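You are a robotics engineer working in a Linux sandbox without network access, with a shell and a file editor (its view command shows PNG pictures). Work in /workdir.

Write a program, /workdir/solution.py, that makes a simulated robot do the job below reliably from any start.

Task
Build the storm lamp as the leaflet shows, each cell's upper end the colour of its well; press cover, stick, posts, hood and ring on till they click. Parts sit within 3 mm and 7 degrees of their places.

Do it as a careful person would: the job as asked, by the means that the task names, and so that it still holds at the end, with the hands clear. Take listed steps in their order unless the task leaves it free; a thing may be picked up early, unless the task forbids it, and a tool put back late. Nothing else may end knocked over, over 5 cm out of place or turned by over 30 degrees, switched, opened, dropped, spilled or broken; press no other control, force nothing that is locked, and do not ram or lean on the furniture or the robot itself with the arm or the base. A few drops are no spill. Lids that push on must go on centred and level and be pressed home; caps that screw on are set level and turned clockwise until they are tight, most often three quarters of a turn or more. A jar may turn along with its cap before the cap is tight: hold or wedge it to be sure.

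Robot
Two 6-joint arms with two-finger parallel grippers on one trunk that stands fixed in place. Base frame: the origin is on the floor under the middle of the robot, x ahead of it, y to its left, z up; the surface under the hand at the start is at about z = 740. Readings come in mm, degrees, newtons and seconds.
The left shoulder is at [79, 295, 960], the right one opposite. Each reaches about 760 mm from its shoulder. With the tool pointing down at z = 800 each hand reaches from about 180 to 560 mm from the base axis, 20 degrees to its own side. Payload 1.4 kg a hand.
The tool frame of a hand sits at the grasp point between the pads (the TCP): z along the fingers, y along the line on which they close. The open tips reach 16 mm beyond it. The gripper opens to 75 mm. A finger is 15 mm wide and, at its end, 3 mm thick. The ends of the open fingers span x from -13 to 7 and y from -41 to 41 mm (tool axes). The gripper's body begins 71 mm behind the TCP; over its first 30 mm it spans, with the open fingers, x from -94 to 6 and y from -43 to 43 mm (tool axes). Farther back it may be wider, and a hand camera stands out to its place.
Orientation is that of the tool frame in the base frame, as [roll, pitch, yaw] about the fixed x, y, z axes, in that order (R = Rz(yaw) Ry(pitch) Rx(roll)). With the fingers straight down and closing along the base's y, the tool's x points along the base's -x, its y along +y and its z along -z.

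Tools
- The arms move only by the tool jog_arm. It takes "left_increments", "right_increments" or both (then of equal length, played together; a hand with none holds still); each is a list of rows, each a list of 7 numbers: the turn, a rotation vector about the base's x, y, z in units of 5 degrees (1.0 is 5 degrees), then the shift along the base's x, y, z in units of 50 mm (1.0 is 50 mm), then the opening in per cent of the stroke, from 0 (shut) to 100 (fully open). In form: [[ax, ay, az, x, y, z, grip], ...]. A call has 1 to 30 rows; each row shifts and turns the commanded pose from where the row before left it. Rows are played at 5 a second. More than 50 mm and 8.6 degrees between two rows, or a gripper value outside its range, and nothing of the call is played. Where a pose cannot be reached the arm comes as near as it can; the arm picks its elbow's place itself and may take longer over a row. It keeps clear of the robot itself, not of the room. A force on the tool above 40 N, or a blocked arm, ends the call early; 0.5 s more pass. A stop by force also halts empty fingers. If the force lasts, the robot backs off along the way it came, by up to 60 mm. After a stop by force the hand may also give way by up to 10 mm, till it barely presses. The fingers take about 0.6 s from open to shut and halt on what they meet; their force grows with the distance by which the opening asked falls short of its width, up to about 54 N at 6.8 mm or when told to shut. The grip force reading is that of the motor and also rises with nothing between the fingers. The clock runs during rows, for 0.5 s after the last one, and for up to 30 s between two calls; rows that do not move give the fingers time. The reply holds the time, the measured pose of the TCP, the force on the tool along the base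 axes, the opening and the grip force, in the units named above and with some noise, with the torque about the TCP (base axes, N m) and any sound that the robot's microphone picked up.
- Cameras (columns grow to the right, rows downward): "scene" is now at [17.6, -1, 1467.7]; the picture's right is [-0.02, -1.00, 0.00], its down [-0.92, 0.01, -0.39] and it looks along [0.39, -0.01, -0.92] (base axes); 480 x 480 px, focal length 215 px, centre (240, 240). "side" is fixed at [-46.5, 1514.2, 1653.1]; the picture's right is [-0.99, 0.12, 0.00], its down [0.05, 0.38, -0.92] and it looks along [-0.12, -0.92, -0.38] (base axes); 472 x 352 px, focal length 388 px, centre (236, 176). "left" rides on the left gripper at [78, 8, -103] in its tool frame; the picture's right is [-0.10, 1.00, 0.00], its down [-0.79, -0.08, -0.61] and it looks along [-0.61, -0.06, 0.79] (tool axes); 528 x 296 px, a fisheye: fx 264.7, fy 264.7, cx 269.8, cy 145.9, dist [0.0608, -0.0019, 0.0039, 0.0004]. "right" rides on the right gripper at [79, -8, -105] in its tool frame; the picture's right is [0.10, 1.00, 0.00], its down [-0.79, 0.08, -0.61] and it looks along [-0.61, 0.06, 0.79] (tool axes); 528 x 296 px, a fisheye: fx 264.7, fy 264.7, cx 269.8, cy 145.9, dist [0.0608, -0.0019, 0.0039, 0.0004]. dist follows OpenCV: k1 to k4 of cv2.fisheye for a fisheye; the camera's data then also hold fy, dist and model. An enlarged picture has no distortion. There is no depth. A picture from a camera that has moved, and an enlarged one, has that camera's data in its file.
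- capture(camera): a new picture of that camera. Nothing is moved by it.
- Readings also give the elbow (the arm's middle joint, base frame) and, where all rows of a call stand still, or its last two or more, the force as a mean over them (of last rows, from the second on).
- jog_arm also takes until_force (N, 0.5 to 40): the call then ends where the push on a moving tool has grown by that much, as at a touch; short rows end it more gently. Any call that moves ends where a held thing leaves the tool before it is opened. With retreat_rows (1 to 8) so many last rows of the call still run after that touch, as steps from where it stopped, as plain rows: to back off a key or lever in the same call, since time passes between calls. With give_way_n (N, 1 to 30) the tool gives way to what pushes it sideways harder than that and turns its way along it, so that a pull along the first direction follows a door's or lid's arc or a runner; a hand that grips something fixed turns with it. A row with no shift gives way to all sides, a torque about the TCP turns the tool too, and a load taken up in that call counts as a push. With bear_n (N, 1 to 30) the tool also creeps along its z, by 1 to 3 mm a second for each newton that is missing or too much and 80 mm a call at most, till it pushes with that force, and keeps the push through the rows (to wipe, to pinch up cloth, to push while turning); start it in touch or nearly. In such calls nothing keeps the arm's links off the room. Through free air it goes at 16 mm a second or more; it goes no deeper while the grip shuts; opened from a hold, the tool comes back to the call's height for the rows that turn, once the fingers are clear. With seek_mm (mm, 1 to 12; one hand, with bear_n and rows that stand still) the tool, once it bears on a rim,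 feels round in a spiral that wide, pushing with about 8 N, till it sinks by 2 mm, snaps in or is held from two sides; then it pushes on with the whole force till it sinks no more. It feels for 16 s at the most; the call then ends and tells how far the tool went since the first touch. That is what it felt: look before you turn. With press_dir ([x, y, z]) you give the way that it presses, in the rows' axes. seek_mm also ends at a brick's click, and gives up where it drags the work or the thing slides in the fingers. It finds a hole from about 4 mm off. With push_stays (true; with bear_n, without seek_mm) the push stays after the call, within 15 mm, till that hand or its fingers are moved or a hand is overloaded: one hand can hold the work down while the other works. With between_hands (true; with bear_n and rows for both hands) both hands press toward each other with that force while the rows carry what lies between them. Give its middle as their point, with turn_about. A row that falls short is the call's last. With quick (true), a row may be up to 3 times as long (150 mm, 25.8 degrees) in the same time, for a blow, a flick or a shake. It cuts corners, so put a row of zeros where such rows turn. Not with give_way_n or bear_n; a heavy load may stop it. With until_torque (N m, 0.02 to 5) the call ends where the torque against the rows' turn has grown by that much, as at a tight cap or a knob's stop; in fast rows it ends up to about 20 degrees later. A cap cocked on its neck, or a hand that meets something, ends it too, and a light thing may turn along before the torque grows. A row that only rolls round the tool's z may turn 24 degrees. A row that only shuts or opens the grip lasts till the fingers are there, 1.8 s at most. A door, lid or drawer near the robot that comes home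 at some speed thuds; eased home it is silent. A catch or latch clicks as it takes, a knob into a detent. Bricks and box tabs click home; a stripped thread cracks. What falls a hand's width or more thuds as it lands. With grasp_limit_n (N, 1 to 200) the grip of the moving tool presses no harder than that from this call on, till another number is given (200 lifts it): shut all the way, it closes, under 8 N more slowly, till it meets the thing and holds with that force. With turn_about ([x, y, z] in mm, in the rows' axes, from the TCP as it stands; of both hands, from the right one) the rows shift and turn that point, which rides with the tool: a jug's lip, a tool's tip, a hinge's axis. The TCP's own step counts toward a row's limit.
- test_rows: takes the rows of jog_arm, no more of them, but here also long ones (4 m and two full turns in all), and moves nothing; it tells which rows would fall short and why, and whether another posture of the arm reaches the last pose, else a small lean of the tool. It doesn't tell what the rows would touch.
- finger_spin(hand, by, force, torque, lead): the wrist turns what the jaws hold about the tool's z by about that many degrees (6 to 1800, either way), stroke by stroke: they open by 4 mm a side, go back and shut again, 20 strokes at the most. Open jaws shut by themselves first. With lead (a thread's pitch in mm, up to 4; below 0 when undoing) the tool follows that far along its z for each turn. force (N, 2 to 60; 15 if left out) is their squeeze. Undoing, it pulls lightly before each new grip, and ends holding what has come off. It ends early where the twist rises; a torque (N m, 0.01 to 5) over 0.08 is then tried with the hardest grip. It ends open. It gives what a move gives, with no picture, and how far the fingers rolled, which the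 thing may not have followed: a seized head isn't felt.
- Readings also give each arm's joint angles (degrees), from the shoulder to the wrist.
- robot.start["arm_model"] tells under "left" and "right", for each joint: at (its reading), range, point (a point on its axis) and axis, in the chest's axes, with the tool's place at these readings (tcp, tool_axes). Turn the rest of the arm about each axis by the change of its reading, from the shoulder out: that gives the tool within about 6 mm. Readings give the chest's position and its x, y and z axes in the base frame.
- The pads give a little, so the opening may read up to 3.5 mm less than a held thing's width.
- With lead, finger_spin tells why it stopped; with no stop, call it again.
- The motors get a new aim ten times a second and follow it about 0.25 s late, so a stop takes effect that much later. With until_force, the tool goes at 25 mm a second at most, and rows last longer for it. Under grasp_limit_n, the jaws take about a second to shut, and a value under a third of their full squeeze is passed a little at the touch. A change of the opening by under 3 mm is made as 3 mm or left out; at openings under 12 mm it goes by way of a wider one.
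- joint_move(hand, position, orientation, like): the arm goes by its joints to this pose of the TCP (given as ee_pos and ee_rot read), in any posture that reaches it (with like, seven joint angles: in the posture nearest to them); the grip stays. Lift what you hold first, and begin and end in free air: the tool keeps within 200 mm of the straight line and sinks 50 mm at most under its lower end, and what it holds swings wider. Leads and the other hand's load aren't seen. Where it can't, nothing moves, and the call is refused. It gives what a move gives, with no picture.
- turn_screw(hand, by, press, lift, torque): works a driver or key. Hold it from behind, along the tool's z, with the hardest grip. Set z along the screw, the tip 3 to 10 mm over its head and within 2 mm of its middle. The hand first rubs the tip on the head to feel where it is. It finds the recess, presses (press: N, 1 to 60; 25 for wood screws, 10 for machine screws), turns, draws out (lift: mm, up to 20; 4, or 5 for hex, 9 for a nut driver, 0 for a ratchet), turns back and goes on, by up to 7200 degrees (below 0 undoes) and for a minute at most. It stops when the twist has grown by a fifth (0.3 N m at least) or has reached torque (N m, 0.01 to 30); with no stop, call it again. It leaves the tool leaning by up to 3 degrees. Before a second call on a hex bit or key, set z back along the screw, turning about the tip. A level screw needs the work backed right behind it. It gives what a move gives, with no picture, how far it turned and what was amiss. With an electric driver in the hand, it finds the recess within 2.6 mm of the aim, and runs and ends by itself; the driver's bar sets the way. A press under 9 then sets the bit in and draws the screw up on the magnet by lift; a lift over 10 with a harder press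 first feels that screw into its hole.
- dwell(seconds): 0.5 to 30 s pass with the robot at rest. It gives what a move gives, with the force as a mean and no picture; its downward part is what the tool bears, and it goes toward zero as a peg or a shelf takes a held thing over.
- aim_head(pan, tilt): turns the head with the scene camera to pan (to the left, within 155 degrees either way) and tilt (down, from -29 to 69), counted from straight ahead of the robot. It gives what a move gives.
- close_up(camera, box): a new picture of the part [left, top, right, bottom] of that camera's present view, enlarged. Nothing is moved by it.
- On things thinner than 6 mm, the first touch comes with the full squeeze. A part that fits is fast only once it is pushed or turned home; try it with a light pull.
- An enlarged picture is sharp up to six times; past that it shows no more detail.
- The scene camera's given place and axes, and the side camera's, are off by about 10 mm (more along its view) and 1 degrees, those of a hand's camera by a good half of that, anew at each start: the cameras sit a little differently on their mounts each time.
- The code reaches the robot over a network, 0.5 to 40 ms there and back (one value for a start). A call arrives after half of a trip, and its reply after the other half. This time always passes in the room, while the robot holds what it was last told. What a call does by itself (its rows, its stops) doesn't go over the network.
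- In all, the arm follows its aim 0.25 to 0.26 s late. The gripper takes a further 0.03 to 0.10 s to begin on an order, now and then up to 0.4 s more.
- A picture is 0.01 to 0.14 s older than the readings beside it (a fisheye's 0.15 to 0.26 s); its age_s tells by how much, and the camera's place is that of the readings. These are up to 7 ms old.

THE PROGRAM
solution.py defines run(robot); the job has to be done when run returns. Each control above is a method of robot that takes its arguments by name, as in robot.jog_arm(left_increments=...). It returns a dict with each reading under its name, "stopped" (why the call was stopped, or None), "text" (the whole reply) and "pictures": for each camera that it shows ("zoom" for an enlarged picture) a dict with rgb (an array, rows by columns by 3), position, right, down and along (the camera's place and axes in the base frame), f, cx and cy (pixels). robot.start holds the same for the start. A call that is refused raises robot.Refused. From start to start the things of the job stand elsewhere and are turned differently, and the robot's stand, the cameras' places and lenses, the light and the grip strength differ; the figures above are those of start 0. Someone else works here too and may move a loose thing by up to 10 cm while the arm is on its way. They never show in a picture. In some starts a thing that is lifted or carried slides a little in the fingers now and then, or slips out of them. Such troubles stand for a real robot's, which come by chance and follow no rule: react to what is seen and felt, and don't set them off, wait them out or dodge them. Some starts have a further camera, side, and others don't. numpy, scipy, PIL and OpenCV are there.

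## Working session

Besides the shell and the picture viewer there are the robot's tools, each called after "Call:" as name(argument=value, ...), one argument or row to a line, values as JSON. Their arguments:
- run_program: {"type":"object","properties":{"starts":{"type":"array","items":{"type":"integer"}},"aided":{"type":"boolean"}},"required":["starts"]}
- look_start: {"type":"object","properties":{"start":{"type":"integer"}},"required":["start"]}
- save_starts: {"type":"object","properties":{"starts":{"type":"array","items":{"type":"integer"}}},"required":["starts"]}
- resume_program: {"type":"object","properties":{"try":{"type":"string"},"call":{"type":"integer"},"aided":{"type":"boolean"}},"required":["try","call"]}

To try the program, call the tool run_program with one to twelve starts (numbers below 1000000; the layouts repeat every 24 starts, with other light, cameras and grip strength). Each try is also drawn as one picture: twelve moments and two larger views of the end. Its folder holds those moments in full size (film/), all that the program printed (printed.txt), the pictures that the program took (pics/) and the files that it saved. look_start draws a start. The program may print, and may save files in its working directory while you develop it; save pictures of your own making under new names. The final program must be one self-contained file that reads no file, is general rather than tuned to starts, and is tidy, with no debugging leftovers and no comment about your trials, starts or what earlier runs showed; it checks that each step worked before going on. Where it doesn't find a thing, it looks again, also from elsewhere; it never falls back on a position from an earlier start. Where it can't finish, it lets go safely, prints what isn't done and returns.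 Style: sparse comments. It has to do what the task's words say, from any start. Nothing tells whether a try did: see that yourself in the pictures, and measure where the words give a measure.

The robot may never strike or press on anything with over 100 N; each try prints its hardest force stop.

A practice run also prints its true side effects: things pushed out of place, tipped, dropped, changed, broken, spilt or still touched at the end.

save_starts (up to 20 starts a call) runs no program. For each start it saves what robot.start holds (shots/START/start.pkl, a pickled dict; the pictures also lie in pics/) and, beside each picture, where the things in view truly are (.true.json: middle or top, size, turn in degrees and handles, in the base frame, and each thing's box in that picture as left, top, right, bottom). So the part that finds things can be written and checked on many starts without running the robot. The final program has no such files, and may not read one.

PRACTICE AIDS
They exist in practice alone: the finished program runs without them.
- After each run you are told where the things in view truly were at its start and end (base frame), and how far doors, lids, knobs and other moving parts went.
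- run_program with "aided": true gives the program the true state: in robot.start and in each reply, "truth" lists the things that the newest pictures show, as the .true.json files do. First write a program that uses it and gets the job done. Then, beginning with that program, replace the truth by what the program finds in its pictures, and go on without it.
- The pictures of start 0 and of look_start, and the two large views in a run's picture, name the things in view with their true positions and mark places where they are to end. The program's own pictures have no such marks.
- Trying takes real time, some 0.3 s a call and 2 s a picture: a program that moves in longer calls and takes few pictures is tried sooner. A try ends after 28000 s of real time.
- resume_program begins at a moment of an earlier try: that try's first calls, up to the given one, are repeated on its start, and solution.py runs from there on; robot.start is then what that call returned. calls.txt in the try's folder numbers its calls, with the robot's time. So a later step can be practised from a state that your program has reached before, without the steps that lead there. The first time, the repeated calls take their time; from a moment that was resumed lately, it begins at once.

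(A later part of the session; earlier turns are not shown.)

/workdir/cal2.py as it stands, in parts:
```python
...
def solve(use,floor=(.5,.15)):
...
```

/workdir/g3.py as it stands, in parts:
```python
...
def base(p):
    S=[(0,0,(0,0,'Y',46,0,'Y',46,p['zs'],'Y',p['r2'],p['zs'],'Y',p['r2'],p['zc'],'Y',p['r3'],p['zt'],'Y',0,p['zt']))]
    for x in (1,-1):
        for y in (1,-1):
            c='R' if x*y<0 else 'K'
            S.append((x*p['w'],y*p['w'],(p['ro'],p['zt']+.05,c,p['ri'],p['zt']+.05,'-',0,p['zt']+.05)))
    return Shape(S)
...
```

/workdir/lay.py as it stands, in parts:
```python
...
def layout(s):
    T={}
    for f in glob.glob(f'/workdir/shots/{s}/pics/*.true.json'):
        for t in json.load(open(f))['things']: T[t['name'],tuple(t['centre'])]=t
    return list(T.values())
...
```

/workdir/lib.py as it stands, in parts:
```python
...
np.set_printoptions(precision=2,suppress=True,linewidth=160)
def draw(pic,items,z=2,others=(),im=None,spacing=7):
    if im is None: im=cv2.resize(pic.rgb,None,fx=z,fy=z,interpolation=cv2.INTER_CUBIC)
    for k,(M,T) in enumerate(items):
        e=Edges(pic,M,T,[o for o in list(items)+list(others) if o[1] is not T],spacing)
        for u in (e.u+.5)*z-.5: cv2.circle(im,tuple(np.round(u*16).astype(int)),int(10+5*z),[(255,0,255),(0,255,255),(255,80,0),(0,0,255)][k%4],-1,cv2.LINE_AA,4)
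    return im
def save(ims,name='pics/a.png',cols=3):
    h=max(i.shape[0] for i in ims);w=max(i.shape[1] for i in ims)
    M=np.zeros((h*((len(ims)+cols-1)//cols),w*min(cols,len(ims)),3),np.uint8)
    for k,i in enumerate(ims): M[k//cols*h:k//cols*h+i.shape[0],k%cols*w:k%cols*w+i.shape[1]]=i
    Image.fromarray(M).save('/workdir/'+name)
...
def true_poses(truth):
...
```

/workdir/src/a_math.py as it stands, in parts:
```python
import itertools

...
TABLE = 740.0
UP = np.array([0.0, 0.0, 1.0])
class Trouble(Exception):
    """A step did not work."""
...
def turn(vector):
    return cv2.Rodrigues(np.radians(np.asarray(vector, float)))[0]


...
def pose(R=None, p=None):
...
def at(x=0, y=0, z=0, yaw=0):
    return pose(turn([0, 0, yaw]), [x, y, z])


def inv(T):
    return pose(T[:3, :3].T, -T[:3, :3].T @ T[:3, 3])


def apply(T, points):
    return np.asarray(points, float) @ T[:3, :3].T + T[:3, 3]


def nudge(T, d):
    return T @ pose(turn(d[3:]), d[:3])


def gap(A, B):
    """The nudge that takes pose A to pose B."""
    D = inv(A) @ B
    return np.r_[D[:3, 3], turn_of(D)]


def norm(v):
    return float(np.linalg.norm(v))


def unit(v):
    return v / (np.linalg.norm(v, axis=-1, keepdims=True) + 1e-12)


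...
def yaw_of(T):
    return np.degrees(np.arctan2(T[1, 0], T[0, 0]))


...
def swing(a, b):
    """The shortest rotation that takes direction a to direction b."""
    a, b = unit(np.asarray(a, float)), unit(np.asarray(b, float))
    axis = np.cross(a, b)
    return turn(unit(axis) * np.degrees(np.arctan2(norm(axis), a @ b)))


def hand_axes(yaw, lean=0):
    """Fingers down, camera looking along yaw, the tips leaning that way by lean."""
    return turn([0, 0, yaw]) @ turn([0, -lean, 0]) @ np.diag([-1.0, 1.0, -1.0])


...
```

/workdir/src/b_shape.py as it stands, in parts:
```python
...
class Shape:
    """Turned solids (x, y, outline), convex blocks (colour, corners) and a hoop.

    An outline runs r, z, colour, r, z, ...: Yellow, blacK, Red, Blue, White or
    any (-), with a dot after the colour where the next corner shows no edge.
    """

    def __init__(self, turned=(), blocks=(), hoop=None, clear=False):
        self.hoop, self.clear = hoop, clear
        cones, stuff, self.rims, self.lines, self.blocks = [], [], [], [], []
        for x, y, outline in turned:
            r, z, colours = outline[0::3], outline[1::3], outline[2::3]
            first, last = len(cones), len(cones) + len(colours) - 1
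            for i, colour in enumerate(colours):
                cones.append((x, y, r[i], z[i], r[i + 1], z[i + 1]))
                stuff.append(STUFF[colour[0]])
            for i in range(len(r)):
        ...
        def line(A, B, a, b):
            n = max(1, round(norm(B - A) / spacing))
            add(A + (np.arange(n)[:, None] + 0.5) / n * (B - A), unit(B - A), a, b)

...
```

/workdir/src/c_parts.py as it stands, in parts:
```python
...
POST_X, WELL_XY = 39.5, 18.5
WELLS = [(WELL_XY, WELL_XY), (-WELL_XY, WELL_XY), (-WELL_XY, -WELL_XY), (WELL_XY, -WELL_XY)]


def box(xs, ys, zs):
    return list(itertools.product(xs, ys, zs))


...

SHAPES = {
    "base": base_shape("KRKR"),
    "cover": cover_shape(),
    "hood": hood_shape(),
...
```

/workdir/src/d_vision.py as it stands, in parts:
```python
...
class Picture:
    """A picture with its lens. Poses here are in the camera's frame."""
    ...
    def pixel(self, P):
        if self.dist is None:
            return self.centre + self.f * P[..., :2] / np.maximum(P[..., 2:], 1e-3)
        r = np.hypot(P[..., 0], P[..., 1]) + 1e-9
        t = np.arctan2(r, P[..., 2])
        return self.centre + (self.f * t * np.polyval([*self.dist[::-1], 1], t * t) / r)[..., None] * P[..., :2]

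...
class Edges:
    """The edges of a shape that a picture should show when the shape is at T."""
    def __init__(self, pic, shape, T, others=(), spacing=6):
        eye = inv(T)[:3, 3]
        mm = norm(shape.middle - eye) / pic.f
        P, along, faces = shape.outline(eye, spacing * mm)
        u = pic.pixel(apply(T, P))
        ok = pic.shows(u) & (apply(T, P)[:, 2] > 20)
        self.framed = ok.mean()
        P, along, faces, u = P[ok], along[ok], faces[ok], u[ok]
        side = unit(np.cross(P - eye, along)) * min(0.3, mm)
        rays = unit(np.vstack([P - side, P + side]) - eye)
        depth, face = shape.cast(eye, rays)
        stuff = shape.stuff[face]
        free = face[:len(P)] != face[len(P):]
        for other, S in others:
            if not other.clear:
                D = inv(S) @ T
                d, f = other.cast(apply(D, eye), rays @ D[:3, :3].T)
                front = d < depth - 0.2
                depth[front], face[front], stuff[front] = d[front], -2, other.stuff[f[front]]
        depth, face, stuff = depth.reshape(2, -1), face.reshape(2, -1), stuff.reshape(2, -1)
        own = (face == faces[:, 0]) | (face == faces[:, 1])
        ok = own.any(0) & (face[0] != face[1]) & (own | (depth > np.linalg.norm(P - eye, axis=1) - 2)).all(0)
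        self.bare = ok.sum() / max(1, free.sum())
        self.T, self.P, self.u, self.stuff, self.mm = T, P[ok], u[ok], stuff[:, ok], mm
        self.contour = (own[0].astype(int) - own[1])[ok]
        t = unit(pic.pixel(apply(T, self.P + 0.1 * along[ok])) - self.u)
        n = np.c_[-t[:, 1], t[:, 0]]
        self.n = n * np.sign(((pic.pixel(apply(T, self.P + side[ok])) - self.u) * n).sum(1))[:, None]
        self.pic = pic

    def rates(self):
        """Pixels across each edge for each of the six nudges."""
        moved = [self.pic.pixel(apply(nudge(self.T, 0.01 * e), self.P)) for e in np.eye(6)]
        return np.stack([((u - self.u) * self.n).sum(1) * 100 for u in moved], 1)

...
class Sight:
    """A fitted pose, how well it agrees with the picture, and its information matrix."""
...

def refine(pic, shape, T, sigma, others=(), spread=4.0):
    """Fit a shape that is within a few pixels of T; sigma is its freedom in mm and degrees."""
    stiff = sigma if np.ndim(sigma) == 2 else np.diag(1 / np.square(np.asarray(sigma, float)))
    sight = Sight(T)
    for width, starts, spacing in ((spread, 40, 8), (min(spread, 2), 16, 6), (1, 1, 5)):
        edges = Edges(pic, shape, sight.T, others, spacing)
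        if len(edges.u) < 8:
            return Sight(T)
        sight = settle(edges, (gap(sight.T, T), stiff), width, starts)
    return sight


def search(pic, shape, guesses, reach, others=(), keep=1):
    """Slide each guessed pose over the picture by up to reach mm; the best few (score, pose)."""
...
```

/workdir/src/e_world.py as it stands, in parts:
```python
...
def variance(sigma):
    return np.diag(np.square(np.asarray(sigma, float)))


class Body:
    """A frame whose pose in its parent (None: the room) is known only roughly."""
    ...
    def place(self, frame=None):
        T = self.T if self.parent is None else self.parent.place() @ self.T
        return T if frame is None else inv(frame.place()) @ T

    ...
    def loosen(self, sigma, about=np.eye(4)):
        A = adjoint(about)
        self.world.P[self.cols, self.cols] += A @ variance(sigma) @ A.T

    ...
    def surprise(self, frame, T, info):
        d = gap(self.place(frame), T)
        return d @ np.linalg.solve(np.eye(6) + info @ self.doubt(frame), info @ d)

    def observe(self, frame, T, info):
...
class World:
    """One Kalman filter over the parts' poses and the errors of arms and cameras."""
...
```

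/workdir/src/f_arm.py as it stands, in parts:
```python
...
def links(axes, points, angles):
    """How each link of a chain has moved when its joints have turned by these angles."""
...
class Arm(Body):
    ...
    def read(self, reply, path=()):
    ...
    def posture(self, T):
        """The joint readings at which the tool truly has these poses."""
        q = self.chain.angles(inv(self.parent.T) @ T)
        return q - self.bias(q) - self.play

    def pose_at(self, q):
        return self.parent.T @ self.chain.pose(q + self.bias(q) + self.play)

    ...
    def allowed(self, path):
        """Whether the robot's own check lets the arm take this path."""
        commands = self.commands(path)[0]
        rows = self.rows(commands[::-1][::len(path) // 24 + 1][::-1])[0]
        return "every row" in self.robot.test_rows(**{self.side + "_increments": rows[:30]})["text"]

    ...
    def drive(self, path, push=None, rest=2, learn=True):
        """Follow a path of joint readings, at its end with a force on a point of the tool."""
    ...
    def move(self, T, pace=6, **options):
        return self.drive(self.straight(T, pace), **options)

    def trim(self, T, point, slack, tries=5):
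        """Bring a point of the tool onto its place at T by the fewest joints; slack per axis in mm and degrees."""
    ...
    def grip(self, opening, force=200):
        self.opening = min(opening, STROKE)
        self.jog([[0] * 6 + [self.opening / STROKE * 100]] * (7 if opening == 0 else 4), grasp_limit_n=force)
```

```bash
cd /workdir; python3 - <<'E'
s=open('src/d_vision.py').read()
s=s.replace('''def refine(pic, shape, T, sigma, others=(), spread=4.0):
    """Fit a shape that is within a few pixels of T; sigma is its freedom in mm and degrees."""
    stiff = sigma if np.ndim(sigma) == 2 else np.diag(1 / np.square(np.asarray(sigma, float)))
    sight = Sight(T)
''','''def refine(pic, shape, T, sigma, others=(), spread=4.0, start=None):
    """Fit a shape that is expected at T and lies within a few pixels of start."""
    stiff = sigma if np.ndim(sigma) == 2 else np.diag(1 / np.square(np.asarray(sigma, float)))
    sight = Sight(T if start is None else start)
''')
s=s.replace('''        self.bare = ok.sum()''','''        if shape.plain:
            ok &= np.isinf(depth).any(0) | (face == -2).any(0)
        self.bare = ok.sum()''')
open('src/d_vision.py','w').write(s)
s=open('src/b_shape.py').read()
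s=s.replace("hoop=None, clear=False):\n        self.hoop, self.clear = hoop, clear","hoop=None, clear=False, plain=False):\n        self.hoop, self.clear, self.plain = hoop, clear, plain")
s=s.replace('''    any (-), with a dot after the colour where the next corner shows no edge.
''','''    any (-), with a dot after the colour where the next corner shows no edge.
    A clear shape hides nothing; a plain one shows only its silhouette.
''')
open('src/b_shape.py','w').write(s)
s=open('src/c_parts.py').read()
s=s.replace('''

SHAPES = {''','''

def board_shape():
    holes = [(x, y, (r, 18.05, "-", 0, 18.05)) for x, y, r in HOLES]
    return Shape(holes, [("-", box((-130, 130), (-70, 70), (0, 18)))])


@functools.lru_cache
def hand_shape(width, whole):
    """The fingers in the tool's frame; whole, also the rest of the gripper."""
    cuts = ((14, 7, -4.7, 3), (-5, 4.5, -24.4, 7.3), (-42, 6, -55.4, 20.5), (-58, 6, -90, 25))[:4 if whole else 3]
    half = width / 2 - 0.4
    blocks = [("K", [corner for z, near, far, thick in pair
                     for corner in box((near, far), (s * (half + (16 - z) / 20), s * (half + thick)), (z,))])
              for s in (1, -1) for pair in zip(cuts, cuts[1:])]
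    if whole:
        return Shape([(-44, 0, (0, -200, "K", 30, -200, "K", 30, -101))],
                     blocks + [("K", box((-94, 6), (-45, 45), (-101, -66)))])
    shape = Shape([], blocks, plain=True)
    shape.lines = [line for line in shape.lines if line[0][2] != line[1][2] or line[0][2] > 0]
    return shape


SHAPES = {
    "board": board_shape(),''')
s=s.replace('''

def box(''','''
HOLES = [(-100, -40, 14), (-35, -40, 14), (-100, 40, 14), (-35, 40, 14), (35, -40, 5.5), (35, 40, 5.5), (100, 40, 8.5),
         (100, -40, 5.5)]


def box(''',1).replace("(WELL_XY, -WELL_XY)]\n\nHOLES","(WELL_XY, -WELL_XY)]\nHOLES")
s+='''
# Rough bulk for keeping clear: x, y, half length, half width, radius, from z, to z.
BULK = {
    "board": [(0, 0, 130, 70, 0, 0, 18)],
    "base": [(0, 0, 0, 0, 46, 0, 33.4)],
    "cover": [(0, 0, 0, 0, 46, 0, 40), (0, 0, 0, 0, 12, 40, 60), (0, 0, 0, 0, 32.6, 40, 42),
              (POST_X, 0, 0, 0, 6.5, 40, 50), (-POST_X, 0, 0, 0, 6.5, 40, 50)],
    "hood": [(0, 0, 0, 0, 48, 0, 6), (0, 0, 0, 0, 19, 6, 32)],
    "stick": [(0, 0, 0, 0, 8, 0, 70)],
    "red cell": [(0, 0, 0, 0, 13, 0, 50)],
    "black cell": [(0, 0, 0, 0, 13, 0, 50)],
    "reflector": [(0, 0, 0, 0, 24.5, 0, 8), (0, 0, 0, 0, 15.3, 8, 26)],
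    "globe": [(0, 0, 0, 0, 28.5, 0, 89)],
    "post": [(0, 0, 0, 0, 5, 0, 98)],
    "ring": [(0, 0, 0, 0, 10, 0, 24), (0, 0, 20, 0, 3, 24, 65)],
}

# Width at the grip, height of the fingertips on the part, squeeze (N).
GRIPS = {"base": (30, 25, 200), "cover": (24, 44, 200), "hood": (38, 18, 200), "stick": (16, 50, 200),
         "red cell": (26, 35, 200), "black cell": (26, 35, 200), "reflector": (30.6, 16, 20), "globe": (57, 72, 20),
         "post": (10, 80, 200), "ring": (6, 44, 200)}

# Height of the seat over the base's foot, then heights over the seat: where the part
# enters, and from where it comes straight down.
SEATS = {"red cell": (5, 28.4, 45), "black cell": (5, 28.4, 45), "cover": (25.3, 8.5, 48), "stick": (73.3, 12, 30),
         "reflector": (65.3, 20, 95), "globe": (65.3, 7, 95), "post": (66.3, 9, 30), "hood": (156.3, 8, 26),
         "ring": (176.3, 12, 30)}
CLICKS = ("cover", "stick", "post", "hood", "ring")
'''
open('src/c_parts.py','w').write(s)
s=open('src/a_math.py').read()
open('src/a_math.py','w').write(s.replace("import itertools","import functools\nimport itertools"))
E
cat > src/g_room.py <<'E'


# ---------------------------------------------------------------- keeping clear

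# Balls that cover a finger (z, thickness, the x of each), the gripper and the links (link, x, z, radius).
FINGER = ((12.5, 3.2, (5.5, 1, -3.8)), (7, 4.5, (4.2, -2.5, -9.5)), (1, 6, (2.5, -6, -15)), (-8, 8.5, (1, -11, -22)),
          (-18, 12, (0, -15, -29)), (-30, 16, (-2, -20, -38)), (-45, 22, (-4, -28, -52)), (-60, 26, (-6, -32, -58, -80)))
GRIPPER = ([(x, y, -86, 22) for x in (-12, -44, -76) for y in (-28, 0, 28)] + [(-44, 0, z, 34) for z in (-120, -160)]
           + [(87, 0, -113, 28), (50, 0, -125, 16), (15, 0, -128, 16)])
LINKS = ([(1, 20, z, 48) for z in (120, 180, 240, 305)] + [(2, x, 365, 46) for x in (60, 110, 160, 210, 265)]
         + [(3, 305, 335, 34), (3, 333, 291, 40), (4, 265, 310, 34)])


def prism(T, x, y, length, width, radius, low, high):
    return inv(T @ at(x, y, (low + high) / 2)), np.array([length, width, (high - low) / 2]), radius


def bulk(body, T=None):
    return [prism(body.place() if T is None else T, *piece) for piece in BULK[body.kind]]


def distances(points, prisms):
    """From each point to the nearest prism."""
    best = np.full(points.shape[:-1], 200.0)
    for T, half, radius in prisms:
        d = np.abs(points @ T[:3, :3].T + T[:3, 3]) - half
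        flat = np.hypot(np.maximum(d[..., 0], 0), np.maximum(d[..., 1], 0))
        flat += np.minimum(np.maximum(d[..., 0], d[..., 1]), 0) - radius
        best = np.minimum(best, np.hypot(np.maximum(flat, 0), np.maximum(d[..., 2], 0))
                          + np.minimum(np.maximum(flat, d[..., 2]), 0))
    return best


def hand_balls(opening):
    return np.array([(x, s * (opening + thick) / 2, z, thick / 2) for z, thick, xs in FINGER for x in xs for s in (1, -1)]
                    + GRIPPER)


def part_balls(kind, T):
    balls = []
    for x, y, length, _, radius, low, high in BULK[kind]:
        r = min(radius, 5, (high - low) / 2)
        around = np.arange(0, 2 * np.pi, 2 * np.pi / max(1, int(radius / 3) * (radius > r) + 3 * (radius > r)))
        balls += [(x + dx + (radius - r) * np.cos(a), y + (radius - r) * np.sin(a), z, r)
                  for z in np.linspace(low + r, high - r, int((high - low) / 22) + 2)
                  for a in around for dx in {-length, length}]
    balls = np.array(balls)
    return np.c_[apply(T, balls[:, :3]), balls[:, 3]]


def arm_balls(arm, q, held=None):
    """Centres in the room, and radii, of the balls that cover an arm in these postures."""
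    if held is None:
        held = hand_balls(arm.width)
        if arm.load is not None:
            held = np.vstack([held, part_balls(arm.load.kind, arm.load.T)])
    M = arm.parent.T @ links(AXES, arm.chain.points, q + arm.error[:6])
    hand = np.swapaxes((M[..., 5, :, :] @ arm.chain.tool)[..., :3, :] @ np.c_[held[:, :3], np.ones(len(held))].T, -1, -2)
    rest = np.stack([(M[..., link, :3, :] @ [x, 0, z, 1]) for link, x, z, _ in LINKS], -2)
    return np.concatenate([hand, rest], -2), np.r_[held[:, 3], [ball[3] for ball in LINKS]]


def apart(balls, others):
    """Room between two arms; the robot itself keeps all but their fingers well apart."""
    (A, a), (B, b) = balls, others
    A, a, B, b = A[..., a > 4, :], a[a > 4], B[b > 4], b[b > 4]
    d = np.sqrt(np.maximum((A ** 2).sum(-1)[..., None] + (B ** 2).sum(-1) - 2 * A @ B.T, 0))
    return (d - (a + 8 * (a > 15))[:, None] - b - 8 * (b > 15)).min((-1, -2))


def even_path(chain, corners, pace):
    """Postures along straight joint moves, about pace mm apart, closer at the ends; and the length."""
    fine = np.vstack([np.linspace(a, b, 12)[:-1] for a, b in zip(corners, corners[1:])] + [corners[-1]])
    steps = np.maximum(np.linalg.norm(np.diff(chain.pose(fine)[:, :3, 3], axis=0), axis=1),
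                       6 * np.abs(np.diff(fine, axis=0)).max(1))
    s = np.r_[0, np.cumsum(steps + 1e-6)]
    t = np.linspace(0, 1, int(1.3 * s[-1] / pace) + 4)
    t = (t - 0.6 * np.sin(2 * np.pi * t) / (2 * np.pi)) * s[-1]
    return np.stack([np.interp(t, s, joint) for joint in fine.T], 1), s[-1]


class Room:
    """The arms, the parts and the furniture, and safe ways between them."""

    def __init__(self, robot):
        self.robot, self.world = robot, World()
        self.arms = [Arm(self.world, robot, side) for side in ("left", "right")]
        self.parts, self.furniture = [], []
        self.random = np.random.default_rng(0)

    def other(self, arm):
        return self.arms[arm is self.arms[0]]

    def furnish(self, foot, middle):
        """The table, the robot's own body, the leaflet and the neighbours' stands beside it."""
        slope = at(foot, middle, TABLE) @ pose(turn([0, 36, 0]))
        self.furniture = [prism(at(), 500, 0, 1500, 1500, 0, TABLE - 200, TABLE), prism(slope, 50, 0, 52, 212, 0, 0, 330),
                          prism(at(), -50, 0, 200, 400, 0, 830, 893)]
        self.furniture += [prism(at(foot, middle), 100, s * 612, 103, 400, 0, TABLE, 1008) for s in (1, -1)]

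    def obstacles(self, *skip):
        return self.furniture + [piece for part in self.parts if part not in skip and part.parent not in self.arms
                                 for piece in bulk(part)]

    def clearance(self, arm, q, obstacles, held=None):
        centres, radii = arm_balls(arm, q, held)
        return (distances(centres, obstacles) - radii).min(-1)

    def elbow_room(self, arm, q, held=None):
        other = self.other(arm)
        return apart(arm_balls(arm, q, held), arm_balls(other, other.q))

    def raised(self, arm, q, height):
        """A posture that holds the tool higher, leaning and drawn in where it must be."""
        T = arm.pose_at(q)
        out = turn([0, 0, q[0]])
        for lean, back in ((0, 0), (10, 10), (20, 20), (30, 30), (45, 40), (60, 50)):
            high = arm.posture(pose(turn(-lean * out[:, 1]) @ T[:3, :3], T[:3, 3] + height * UP - back * out[:, 0]))
            if arm.chain.slack(high) > 5:
                return high
        return q

    def routes(self, arm, goal):
        heights = (0, 35, 70, 110, 160)
        ups, downs = ([q] + [self.raised(arm, q, h) for h in heights[1:]] for q in (arm.q, goal))
        ways = [[arm.q, up, down, goal] for up in ups for down in downs]
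        yield from sorted(ways, key=lambda way: even_path(arm.chain, way, 100)[1])
        for _ in range(150):
            up, down = (side[self.random.integers(4)] for side in (ups, downs))
            via = up + (down - up) * self.random.random() + self.random.normal([0, -12, -5, -10, 0, 0], [18, 15, 15, 20, 12, 20])
            if arm.chain.slack(via) > 5:
                yield [arm.q, up, via, down, goal]

    def plan_travel(self, arm, goal):
        """A clear path, over the tops of loose parts if there is one."""
        obstacles, found = self.obstacles(), []
        for count, corners in enumerate(self.routes(arm, goal)):
            path, length = even_path(arm.chain, corners, 12)
            centres, radii = balls = arm_balls(arm, path)
            other = self.other(arm)
            room = np.minimum((distances(centres, obstacles) - radii).min(-1), apart(balls, arm_balls(other, other.q)))
            away = [np.linalg.norm(centres[:, 0] - centres[end, 0], axis=1) for end in (0, -1)]
            if (room > np.minimum(16, np.minimum(room[0] + 0.25 * away[0], room[-1] + 0.25 * away[1])) - 2).all():
                low = (centres[..., 2] - radii).min(-1)
                aside = [np.linalg.norm(centres[:, 0, :2] - centres[end, 0, :2], axis=1) for end in (0, -1)]
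                wanted = np.minimum(TABLE + 95, np.minimum(low[0] + 0.8 * aside[0], low[-1] + 0.8 * aside[1]))
                dip = max(0, (wanted - low).max() - 4)
                found.append((length + 15 * dip, count, corners))
                if dip == 0 and len(found) > 2 or dip == 0 and count == 0:
                    break
            if count > 24 and len(found) > 2:
                break
        for _, _, corners in sorted(found)[:4]:
            path = even_path(arm.chain, corners, 36)[0][1:]
            if arm.allowed(path):
                return path

    def travel(self, arm, goal, *later):
        """Take an arm to a posture, first parking the other one if it is in the way there or later."""
        path = self.plan_travel(arm, goal) if self.elbow_room(arm, np.array([goal, *later])).min() > 5 else None
        if path is None:
            self.park(self.other(arm))
            path = self.plan_travel(arm, goal)
        if path is None:
            raise Trouble("no clear way for the %s arm" % arm.side)
        arm.drive(path)

    def park(self, arm):
        out = np.sign(arm.parent.T[1, 3])
        for heading in (10, -10, 30):
            goal = np.array([out * heading, 0, -8, -20, 0, 0])
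            path = self.plan_travel(arm, goal)
            if path is not None:
                return arm.drive(path)
        raise Trouble("the %s arm cannot get out of the way" % arm.side)
E
cat > src/h_eyes.py <<'E'


# ---------------------------------------------------------------- looking

class Eyes(Room):
    """Pictures of the hand cameras, fitted into the filter."""

    def __init__(self, robot):
        super().__init__(robot)
        self.lens = {arm: Picture(robot.start["pictures"][arm.side]) for arm in self.arms}

    def picture(self, arm, point=None, radius=0):
        """The whole view, or an enlarged one of radius mm round a point of the room."""
        if point is None:
            pic = Picture(self.robot.capture(camera=arm.side)["pictures"][arm.side])
        else:
            lens, P = self.lens[arm], apply(inv(arm.camera.place()), point)
            half = int(np.clip(lens.f * np.arctan(radius / norm(P)), 44, 147))
            x, y = np.clip(lens.pixel(P), half, lens.limit - half).astype(int).tolist()
            reply = self.robot.close_up(camera=arm.side, box=[x - half, y - half, x + half, y + half])
            pic = Picture(reply["pictures"]["zoom"])
        pic.arm = arm
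        return pic

    def scenery(self, camera, *skip):
        """What may hide a part from a camera."""
        things = [(part.shape, part.place(camera)) for part in self.parts if part not in skip]
        return things + [(hand_shape(round(arm.width), True), arm.place(camera)) for arm in self.arms if arm not in skip]

    def match(self, pic, body, shape, T, doubt, others):
        """The best fit of a shape near the pose T; None where the picture should not show it."""
        edges = Edges(pic, shape, T, others)
        if len(edges.u) < 14:
            return None
        J = edges.rates()
        blur, start = np.sqrt(((J @ doubt) * J).sum(1).mean()), T
        if blur > 3.5:
            draws = self.random.multivariate_normal(np.zeros(6), doubt, int(min(24, 2 * blur)))
            guesses = [T] + [nudge(T, 1.3 * d) for d in draws]
            start = search(pic, shape, guesses, 2.5 * blur * edges.mm, others)[0][1]
        return refine(pic, shape, T, np.linalg.inv(6 * doubt), others, np.clip(1.5 * blur, 2, 4), start)

    def sense(self, pic, body, least=0.2):
        """Fit one body in a picture and correct the filter. Returns the score, or None if it is out of view."""
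        camera = pic.arm.camera
        shape = hand_shape(round(body.width), False) if body in self.arms else body.shape
        T = body.place(camera)
        doubt = body.doubt(camera) + variance([0.4, 0.4, 0.4, 0.3, 0.3, 0.3])
        sight = self.match(pic, body, shape, T, doubt, self.scenery(camera, body))
        if sight is None:
            return None
        sight.line = inv(sight.T)[:3, 3]
        error = variance([0.15, 0.15, 0.15, 0.2, 0.2, 0.2]) * (9 if body in self.arms else 1)
        error[:3, :3] += np.outer(sight.line, sight.line) * 0.003 ** 2
        info = np.linalg.solve(np.eye(6) + sight.info @ error, sight.info)
        sight.surprise = body.surprise(camera, sight.T, info)
        self.note(pic, body, shape, T, sight)
        if sight.score < least:
            return sight.score
        body.observe(camera, sight.T, info / max(1, sight.surprise / 15))
        return sight.score

    def note(self, *args):
        pass

    def look(self, arm, point, radius, *bodies):
        pic = self.picture(arm, point, radius)
        return [self.sense(pic, body) for body in bodies]

    def viewpoint(self, arm, point, distance, avoid=None):
        """A clear posture from which the arm's camera sees a point, from the side of the direction avoid."""
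        n, draw = 400, self.random.uniform
        heading = np.degrees(np.arctan2(*(point - arm.parent.T[:3, 3])[1::-1]))
        R = np.array([hand_axes(heading + yaw, lean) for yaw, lean in zip(draw(-70, 70, n), draw(0, 50, n))])
        sights = unit(np.c_[-np.tan(np.radians(draw(20, 32, n))), draw(-0.25, 0.25, n), np.ones(n)])
        reach = distance * draw(1, 1.5, n)
        T = np.tile(np.eye(4), (n, 1, 1))
        T[:, :3, :3] = R
        T[:, :3, 3] = point - (R @ (arm.mount[:3, 3] + sights * reach[:, None])[..., None])[..., 0]
        q, lines = arm.posture(T), (R @ sights[..., None])[..., 0]
        ok = np.flatnonzero(arm.chain.slack(q) > 6)
        q, lines, reach = q[ok], lines[ok], reach[ok]
        cost = reach / 100 + np.abs(q - arm.q).max(1) / 100
        if avoid is not None:
            cost += 4 * (lines @ avoid) ** 2
        room = np.minimum(self.clearance(arm, q, self.obstacles()), self.elbow_room(arm, q) - 5)
        centres, radii = arm_balls(self.other(arm), self.other(arm).q)
        for i in np.argsort(cost + np.maximum(0, 30 - room) / 10):
            along = np.clip((point - centres) @ lines[i], 25, reach[i])
            hidden = np.linalg.norm(point - along[:, None] * lines[i] - centres, axis=1) < radii + 12
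            if room[i] > 12 and not hidden[radii > 7].any():
                yield q[i]

    def view(self, arm, point, distance, avoid=None):
        for q in itertools.islice(self.viewpoint(arm, point, distance, avoid), 3):
            path = self.plan_travel(arm, q)
            if path is not None:
                arm.drive(path)
                return True
        return False
E
cat > src/j_job.py <<'E'


# ---------------------------------------------------------------- handling

PAD = np.array([0.5, 0, 10])
LEANS = (0, 10, 20, 30)
YAWS = np.arange(0, 360, 15)


def grasp(kind, yaw, lean):
    """The tool's pose in the frame of a part that it takes from above."""
    R = hand_axes(yaw, lean)
    height = GRIPS[kind][1] + (R @ (PAD - [7, 0, TIP]))[2]
    return pose(R, height * UP - R @ PAD)


def lifted(T, height):
    return at(z=height) @ T


def top_of(kind):
    return max(piece[-1] for piece in BULK[kind])


class Hands(Eyes):
    """Taking parts and putting them in."""

    def costs(self, arm, poses, heights, opening, obstacles, pressed=False):
        """How awkward each pose is, with the straight way up from it; infinite where it cannot be had."""
        q = arm.posture(np.array([[lifted(T, h) for h in heights] for T in poses]))
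        slack = arm.chain.slack(q).min(1)
        cost, ok = np.full(len(poses), np.inf), slack > 4
        if ok.any():
            q = q[ok]
            room = self.clearance(arm, q, obstacles, hand_balls(opening)).min(1)
            cost[ok] = (np.maximum(0, 16 - slack[ok]) / 6) ** 2 + (np.maximum(0, 7 - room) / 3) ** 2 + (q[:, 0, 5] / 80) ** 2
            cost[ok] += np.where(room < 0, 1000 - room, 0)
            if pressed:
                cost[ok] += [(norm(np.degrees(arm.chain.rates(one[0])[2, 3:])) / 50) ** 2 for one in q]
        return cost

    def plan(self, part, seats, arms):
        """The best arm, grasp and seat for a part that stands upright."""
        kind, best = part.kind, (1000, None)
        opening = min(STROKE, GRIPS[kind][0] + 22)
        rise = top_of(kind) - GRIPS[kind][1] + 25
        free = kind not in ("cover", "hood", "ring", "base")
        yaws = (45, 135, 225, 315) if kind == "base" else YAWS
        obstacles = self.obstacles(part)
        for arm, lean in itertools.product(arms, LEANS):
            grasps = [grasp(kind, yaw, lean) for yaw in yaws]
            take = self.costs(arm, [part.place() @ G for G in grasps], (0, rise / 2, rise), opening, obstacles)
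            if take.min() > best[0]:
                continue
            for seat in seats:
                high = SEATS[kind][2]
                give = self.costs(arm, [self.base.place() @ seat @ G for G in grasps], (0, high / 2, high),
                                  GRIPS[kind][0] + 6, obstacles, kind in CLICKS)
                i, j = (take.argmin(), give.argmin()) if free else [(take + give).argmin()] * 2
                cost = take[i] + give[j] + ((lean - 8) / 20) ** 2
                if cost < best[0]:
                    best = cost, (arm, grasps[i], seat @ at(yaw=yaws[j] - yaws[i]))
        if best[1] is None:
            raise Trouble("the %s cannot be reached" % kind)
        self.say("plan", kind, best[0])
        return best[1]

    def pick(self, arm, part, G):
        kind = part.kind
        width, low, squeeze = GRIPS[kind]
        rise = top_of(kind) - low + 25
        hover = arm.posture(lifted(part.place() @ G, rise))
        arm.opening = min(STROKE, width + 22)
        self.travel(arm, hover, arm.posture(part.place() @ G))
        for height in (rise, rise - 20, 0):
            if height < rise:
                arm.move(lifted(part.place() @ G, height))
            part.loosen([1, 1, 0, 0, 0, 1])
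            score, = self.look(arm, apply(part.place(), part.shape.middle), part.shape.size + 18, part)
            if not score or score < 0.2:
                raise Trouble("the %s is not where it was" % kind)
            arm.trim(lifted(part.place() @ G, height), PAD, [1.5, 1.5, 4 if height else 1.5, 1.5, 1.5, 3] , 3)
        arm.grip(0, squeeze)
        self.say("width", arm.width)
        if not width - 5 < arm.width < width + 3:
            arm.grip(width + 22)
            arm.move(lifted(arm.place(), rise))
            raise Trouble("the fingers missed the %s" % kind)
        self.hold(arm, part, width)
        arm.move(lifted(arm.place(), 30), 4)
        self.check_hold(arm)

    def hold(self, arm, part, width):
        """The shut fingers have set the part's axis midway between them."""
        T = part.place(arm)
        pad = apply(inv(T), PAD)[2] * UP
        R = swing(T[:3, 2], T[:3, 2] * [1, 0, 1]) @ T[:3, :3]
        T = pose(R, apply(T, pad) * [1, 0, 1] - R @ pad)
        part.put(arm, T, [1, 0.5, 1, 1, 2, 2], inv(T) @ pose(p=PAD))
        arm.load, part.width = part, width

    def check_hold(self, arm):
        part = arm.load
        part.loosen([1, 0.2, 1.5, 0.5, 3, 2], inv(part.T) @ pose(p=PAD))
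        score, = self.look(arm, apply(part.place(), part.shape.middle), part.shape.size + 10, part)
        if not score or score < 0.2:
            raise Trouble("the %s is not in the fingers" % part.kind)

    def lamp(self):
        return [self.base] + [part for part in self.parts if part.parent is self.base]

    def watch(self, arm, seat, helper):
        """See the held part and the lamp together, from the holding hand and from the other one."""
        part = arm.load
        foot, mouth = part.place()[:3, 3], apply(self.base.place() @ seat, SEATS[part.kind][1] * UP)
        for eye in [arm] + [self.other(arm)] * helper:
            self.look(eye, (foot + mouth) / 2, 62 + norm(foot - mouth) / 2, *self.lamp(), part)
        return gap(self.base.place() @ seat, part.place())

    def put_in(self, arm, seat):
        part, kind = arm.load, arm.load.kind
        _, mouth, high = SEATS[kind]

        def aim(height):
            return self.base.place() @ seat @ at(z=height) @ inv(part.T)

        self.travel(arm, arm.posture(aim(high)), arm.posture(aim(0)))
        self.check_hold(arm)
        helper = self.view(self.other(arm), apply(self.base.place() @ seat, mouth * UP), 220,
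                           unit(part.place()[:3, 3] - arm.camera.place()[:3, 3]))
        slack = [0.6, 0.6, 1.5, 0.8, 0.8, 0.8 if kind in ("cover", "hood", "ring") else 4]
        self.base.loosen([1, 1, 0, 0, 0, 1])
        self.say("high", self.watch(arm, seat, helper))
        arm.trim(aim(high), part.T[:3, 3], np.multiply(slack, 2))
        for attempt in range(5):
            arm.move(aim(mouth + 3), 4)
            for _ in range(3):
                self.say("over", self.watch(arm, seat, helper))
                if arm.trim(aim(mouth + 3), part.T[:3, 3], slack) == 0:
                    break
            arm.move(aim(mouth - 5), 2, learn=False)
            self.base.loosen([0.7, 0.7, 0, 0, 0, 0.7])
            part.loosen([0.3, 0.1, 0.3, 0.3, 1, 0.5], inv(part.T) @ pose(p=PAD))
            off = self.watch(arm, seat, helper)
            self.say("in", off, arm.force)
            if off[2] < mouth - 2:
                break
        else:
            raise Trouble("the %s does not go in" % kind)
        text = arm.move(aim(0), 3, learn=False)
        self.say("down", gap(self.base.place() @ seat, part.place()), arm.force, text)
        for force in (6, 12, 18, 24, 30, 35) if kind in CLICKS else (4,):
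            T = arm.place()
            text = arm.drive([arm.q] * 2 + [arm.posture(lifted(T, -1))], push=(-force * UP, part.T[:3, 3]))
            self.say("press", force, gap(self.base.place() @ seat, part.place()), arm.force, text)
            if "click" in text:
                break
        arm.drive([arm.q] * 2, learn=False)
        self.say("end", self.watch(arm, seat, helper), arm.force)
        arm.load = None
        part.put(self.base, seat, [0.4, 0.4, 1, 0.5, 0.5, 1])
        arm.grip(GRIPS[kind][0] + 10)
        arm.move(lifted(arm.place(), top_of(kind) - GRIPS[kind][1] + 20), 4)
        self.base.loosen([1, 1, 0, 0, 0, 1])
        self.look(arm, part.place()[:3, 3], 80, *self.lamp())
        self.say("left at", gap(seat, part.T))

    def say(self, *words):
        pass

    def fit(self, part, *seats):
        arm, G, seat = self.plan(part, seats, self.arms)
        self.pick(arm, part, G)
        self.put_in(arm, seat)
E
cat > devlib.py <<'E'
# development harness: logging, overlays, truth, checkpoints
from lib import *
class Link:
    def __init__(s,robot,n=0): s.r=robot; s.start=robot.start; s.n=n; s.truth={}; s.Refused=robot.Refused; s.keep(robot.start)
    def keep(s,r):
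        if r.get('truth'): s.last=true_poses(r['truth'])
    def __getattr__(s,k):
        if k.startswith('_') or k in('r','last'): raise AttributeError(k)
        def f(**kw):
            s.n+=1; r=getattr(s.r,k)(**kw); s.keep(r); return r
        return f
    def __getstate__(s): return {'n':s.n}
LOG=open('log.txt','a',buffering=1)
def fmt(w):
    if isinstance(w,str) and '\n' in w: return ' | '.join(l[:110] for l in w.split('\n') if not l.startswith(('left','right','chest','head','time','stops so')) or 'reach' in l)
    return '%.2f'%w if isinstance(w,float) else str(np.round(w,1)) if isinstance(w,np.ndarray) else str(w)
class Dev:
    def say(s,*w): print(s.robot.n,*map(fmt,w),file=LOG)
    def note(s,pic,body,shape,T,sight):
        print('   ',s.robot.n,pic.arm.side[0],body.kind,'score %.2f n %d sur %.0f'%(sight.score,sight.count,sight.surprise),gap(T,sight.T).round(1),file=LOG)
        os.makedirs('ov',exist_ok=True)
        pic.im=draw(pic,[(shape,sight.T)],1,s.scenery(pic.arm.camera,body),getattr(pic,'im',None),9,(255,0,255) if sight.score>.2 else (0,0,255))
        Image.fromarray(pic.im).save('ov/%04d.jpg'%s.robot.n,quality=88)
    def mark(s,name):
        pickle.dump(s,open('ck_%s_%d.pkl'%(name,s.robot.n),'wb')); s.say('=====',name,'t=%.0f'%time.process_time())
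    def versus(s,*parts):
        for p in parts:
            c=[T for n,T,_ in getattr(s.robot,'last',[]) if n==p.kind]
            if c:
                T=min(c,key=lambda T:norm(T[:3,3]-p.place()[:3,3])); s.say('TRUE',p.kind,T[:3,3],yaw_of(T),'est-true',p.place()[:3,3]-T[:3,3])
def resume(robot,file):
    J=pickle.load(open('/workdir/runs/'+file,'rb')); J.robot.__init__(robot,J.robot.n); return J
E
python3 - <<'E'
s=open('/workdir/lib.py').read()
s=s.replace("im=None,spacing=7):","im=None,spacing=7,colour=None):").replace("[(255,0,255),(0,255,255),(255,80,0),(0,0,255)][k%4]","colour or [(255,0,255),(0,255,255),(255,80,0),(0,0,255)][k%4]")
open('/workdir/lib.py','w').write(s)
E
cat > dev1.py <<'E'
from devlib import *
from lay import layout
class J(Dev,Hands): pass
def begin(robot,start):
    j=J(Link(robot)); L=layout(start)
    for n,T,t in true_poses(L):
        if n=='board': T=T@at(yaw=90)
        j.parts.append(Body(j.world,n,None,T,[3,3,.2,.1,.1,3]))
    get=j.get=lambda k:[p for p in j.parts if k in p.kind]
    j.base=get('base')[0]; del j.get
    j.furnish(max(p.T[0,3] for p in j.parts if p.kind=='stick')+62,[p.T[1,3] for p in j.parts if p.kind=='stick'][0]-198)
    for a in j.arms:
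        j.park(j.other(a)); j.view(a,j.base.T[:3,3],220)
        j.look(a,apply(a.place(),[0,0,-10]),65,a); j.look(a,j.base.T[:3,3]+[0,0,20],80,j.base)
    return j
def steps(j,first=0,last=99):
    get=lambda k:[p for p in j.parts if k in p.kind]
    S=[(c,[at(x,y,5)]) for c,(x,y) in zip(get('black')+get('red'),[WELLS[i] for i in(0,2,1,3)])]
    S+=[(get(k)[0],[at(z=SEATS[k][0])]) for k in('cover','stick','reflector','globe')] if 1 else []
    S+=[(p,[at(x,0,SEATS['post'][0])]) for p,x in zip(get('post'),(POST_X,-POST_X))]
    S+=[(get('hood')[0],[at(z=SEATS['hood'][0],yaw=y) for y in(0,180)])]
    for i,(p,seats) in enumerate(S):
        if first<=i<=last:
            j.mark('s%d'%i); j.fit(p,*seats); j.versus(p,j.base)
    j.mark('s%d'%(last+1))
E
cat > solution.py <<'E'
import sys; sys.path.insert(0,'/workdir')
from dev1 import *
def run(robot):
    steps(begin(robot,0),0,4)
E
```

```text
(no output)
```

Call:
run_program(
  starts=[0],
  aided=true,
)

```text
start 0: the program crashed; ended at 21 s after 20 calls; force stops 0; side effects: none; picture: runs/016_start0/film.png
truly, at the start (base frame, mm): lamp base middle [274.0, 5.0, 757.0], turned 101.0 degrees; lamp cell middle [433.0, -7.0, 765.0], turned -90.0 degrees; lamp cell middle [361.0, 38.0, 765.0], turned 112.0 degrees; lamp cell middle [215.0, 120.0, 770.0], turned 90.0 degrees; lamp cell middle [280.0, 120.0, 770.0], turned 90.0 degrees; reflector middle [318.0, -307.0, 753.0], turned 77.0 degrees; clear globe middle [406.0, -291.0, 784.0], turned -83.0 degrees; cell cover middle [221.0, -185.0, 770.0], turned -137.0 degrees; light stick middle [415.0, 200.0, 781.0], turned -90.0 degrees; guard post middle [350.0, 200.0, 798.0], turned -90.0 degrees; guard post middle [350.0, 120.0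, 798.0], turned -90.0 degrees; lamp hood middle [391.0, -139.0, 756.0], turned -43.0 degrees; carrying ring middle [230.0, 290.0, 748.0], turned 51.0 degrees; lamp parts board middle [315.0, 160.0, 749.0], turned -90.0 degrees; cross divider middle [314.0, 485.0, 782.0], turned -90.0 degrees; cross divider middle [262.0, 485.0, 782.0], turned -90.0 degrees
truly, at the end (base frame, mm): lamp base middle [274.0, 5.0, 757.0], turned 101.0 degrees; lamp cell middle [433.0, -7.0, 765.0], turned -90.0 degrees; lamp cell middle [361.0, 38.0, 765.0], turned 112.0 degrees; lamp cell middle [215.0, 120.0, 770.0], turned 90.0 degrees; lamp cell middle [280.0, 120.0, 770.0], turned 90.0 degrees; reflector middle [318.0, -307.0, 753.0], turned 77.0 degrees; clear globe middle [406.0, -291.0, 784.0], turned -83.0 degrees; cell cover middle [221.0, -185.0, 770.0], turned -137.0 degrees; light stick middle [415.0, 200.0, 781.0], turned -90.0 degrees; guard post middle [350.0, 200.0, 798.0], turned -90.0 degrees; guard post middle [350.0, 120.0, 798.0], turned -90.0 degrees; lamp hood middle [391.0, -139.0, 756.0], turned -43.0 degrees; carrying ring middle [230.0, 290.0, 748.0], turned 51.0 degrees; lamp parts board middle [315.0, 160.0, 749.0], turned -90.0 degrees; storm lamp leaflet middle [574.0, 2.0, 873.0], turned -90.0 degrees; short mould wall middle [370.0, 485.0, 771.0], turned -90.0 degrees
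Traceback (most recent call last):
  File "solution.py", line 4, in run
    steps(begin(robot,0),0,4)
    ~~~~~^^^^^^^^^^^^^^^^^^^^
  File "/workdir/dev1.py", line 24, in steps
    j.mark('s%d'%i); j.fit(p,*seats); j.versus(p,j.base)
                     ~~~~~^^^^^^^^^^
  File "/tmp/_lamp_1000.py", line 1301, in fit
    self.pick(arm, part, G)
    ~~~~~~~~~^^^^^^^^^^^^^^
  File "/tmp/_lamp_1000.py", line 1202, in pick
    self.travel(arm, hover, arm.posture(part.place() @ G))
    ~~~~~~~~~~~^^^^^^^^^^^^^^^^^^^^^^^^^^^^^^^^^^^^^^^^^^^
  File "/tmp/_lamp_1000.py", line 1018, in travel
    raise Trouble("no clear way for the %s arm" % arm.side)
lib.Trouble: no clear way for the right arm
```

```bash
cd /workdir; cat $(ls -d runs/* | tail -1)/log.txt | head -90
```

```text
    5 l hand score 0.45 n 182 sur 6 [-9.4 -0.  13.  -0.4  0.1  0.6]
    6 l base score 0.49 n 972 sur 2 [ 4.8 -3.5 -0.2  1.1 -0.6 -2.8]
    11 r hand score 0.42 n 193 sur 0 [ 0.4  1.7  0.7  0.1 -0.  -0.1]
    12 r base score 0.40 n 969 sur 1 [ 5.2 -1.4  4.4 -0.2 -1.1 -0.2]
12 ===== s0 t=2
12 plan black cell 0.02
```

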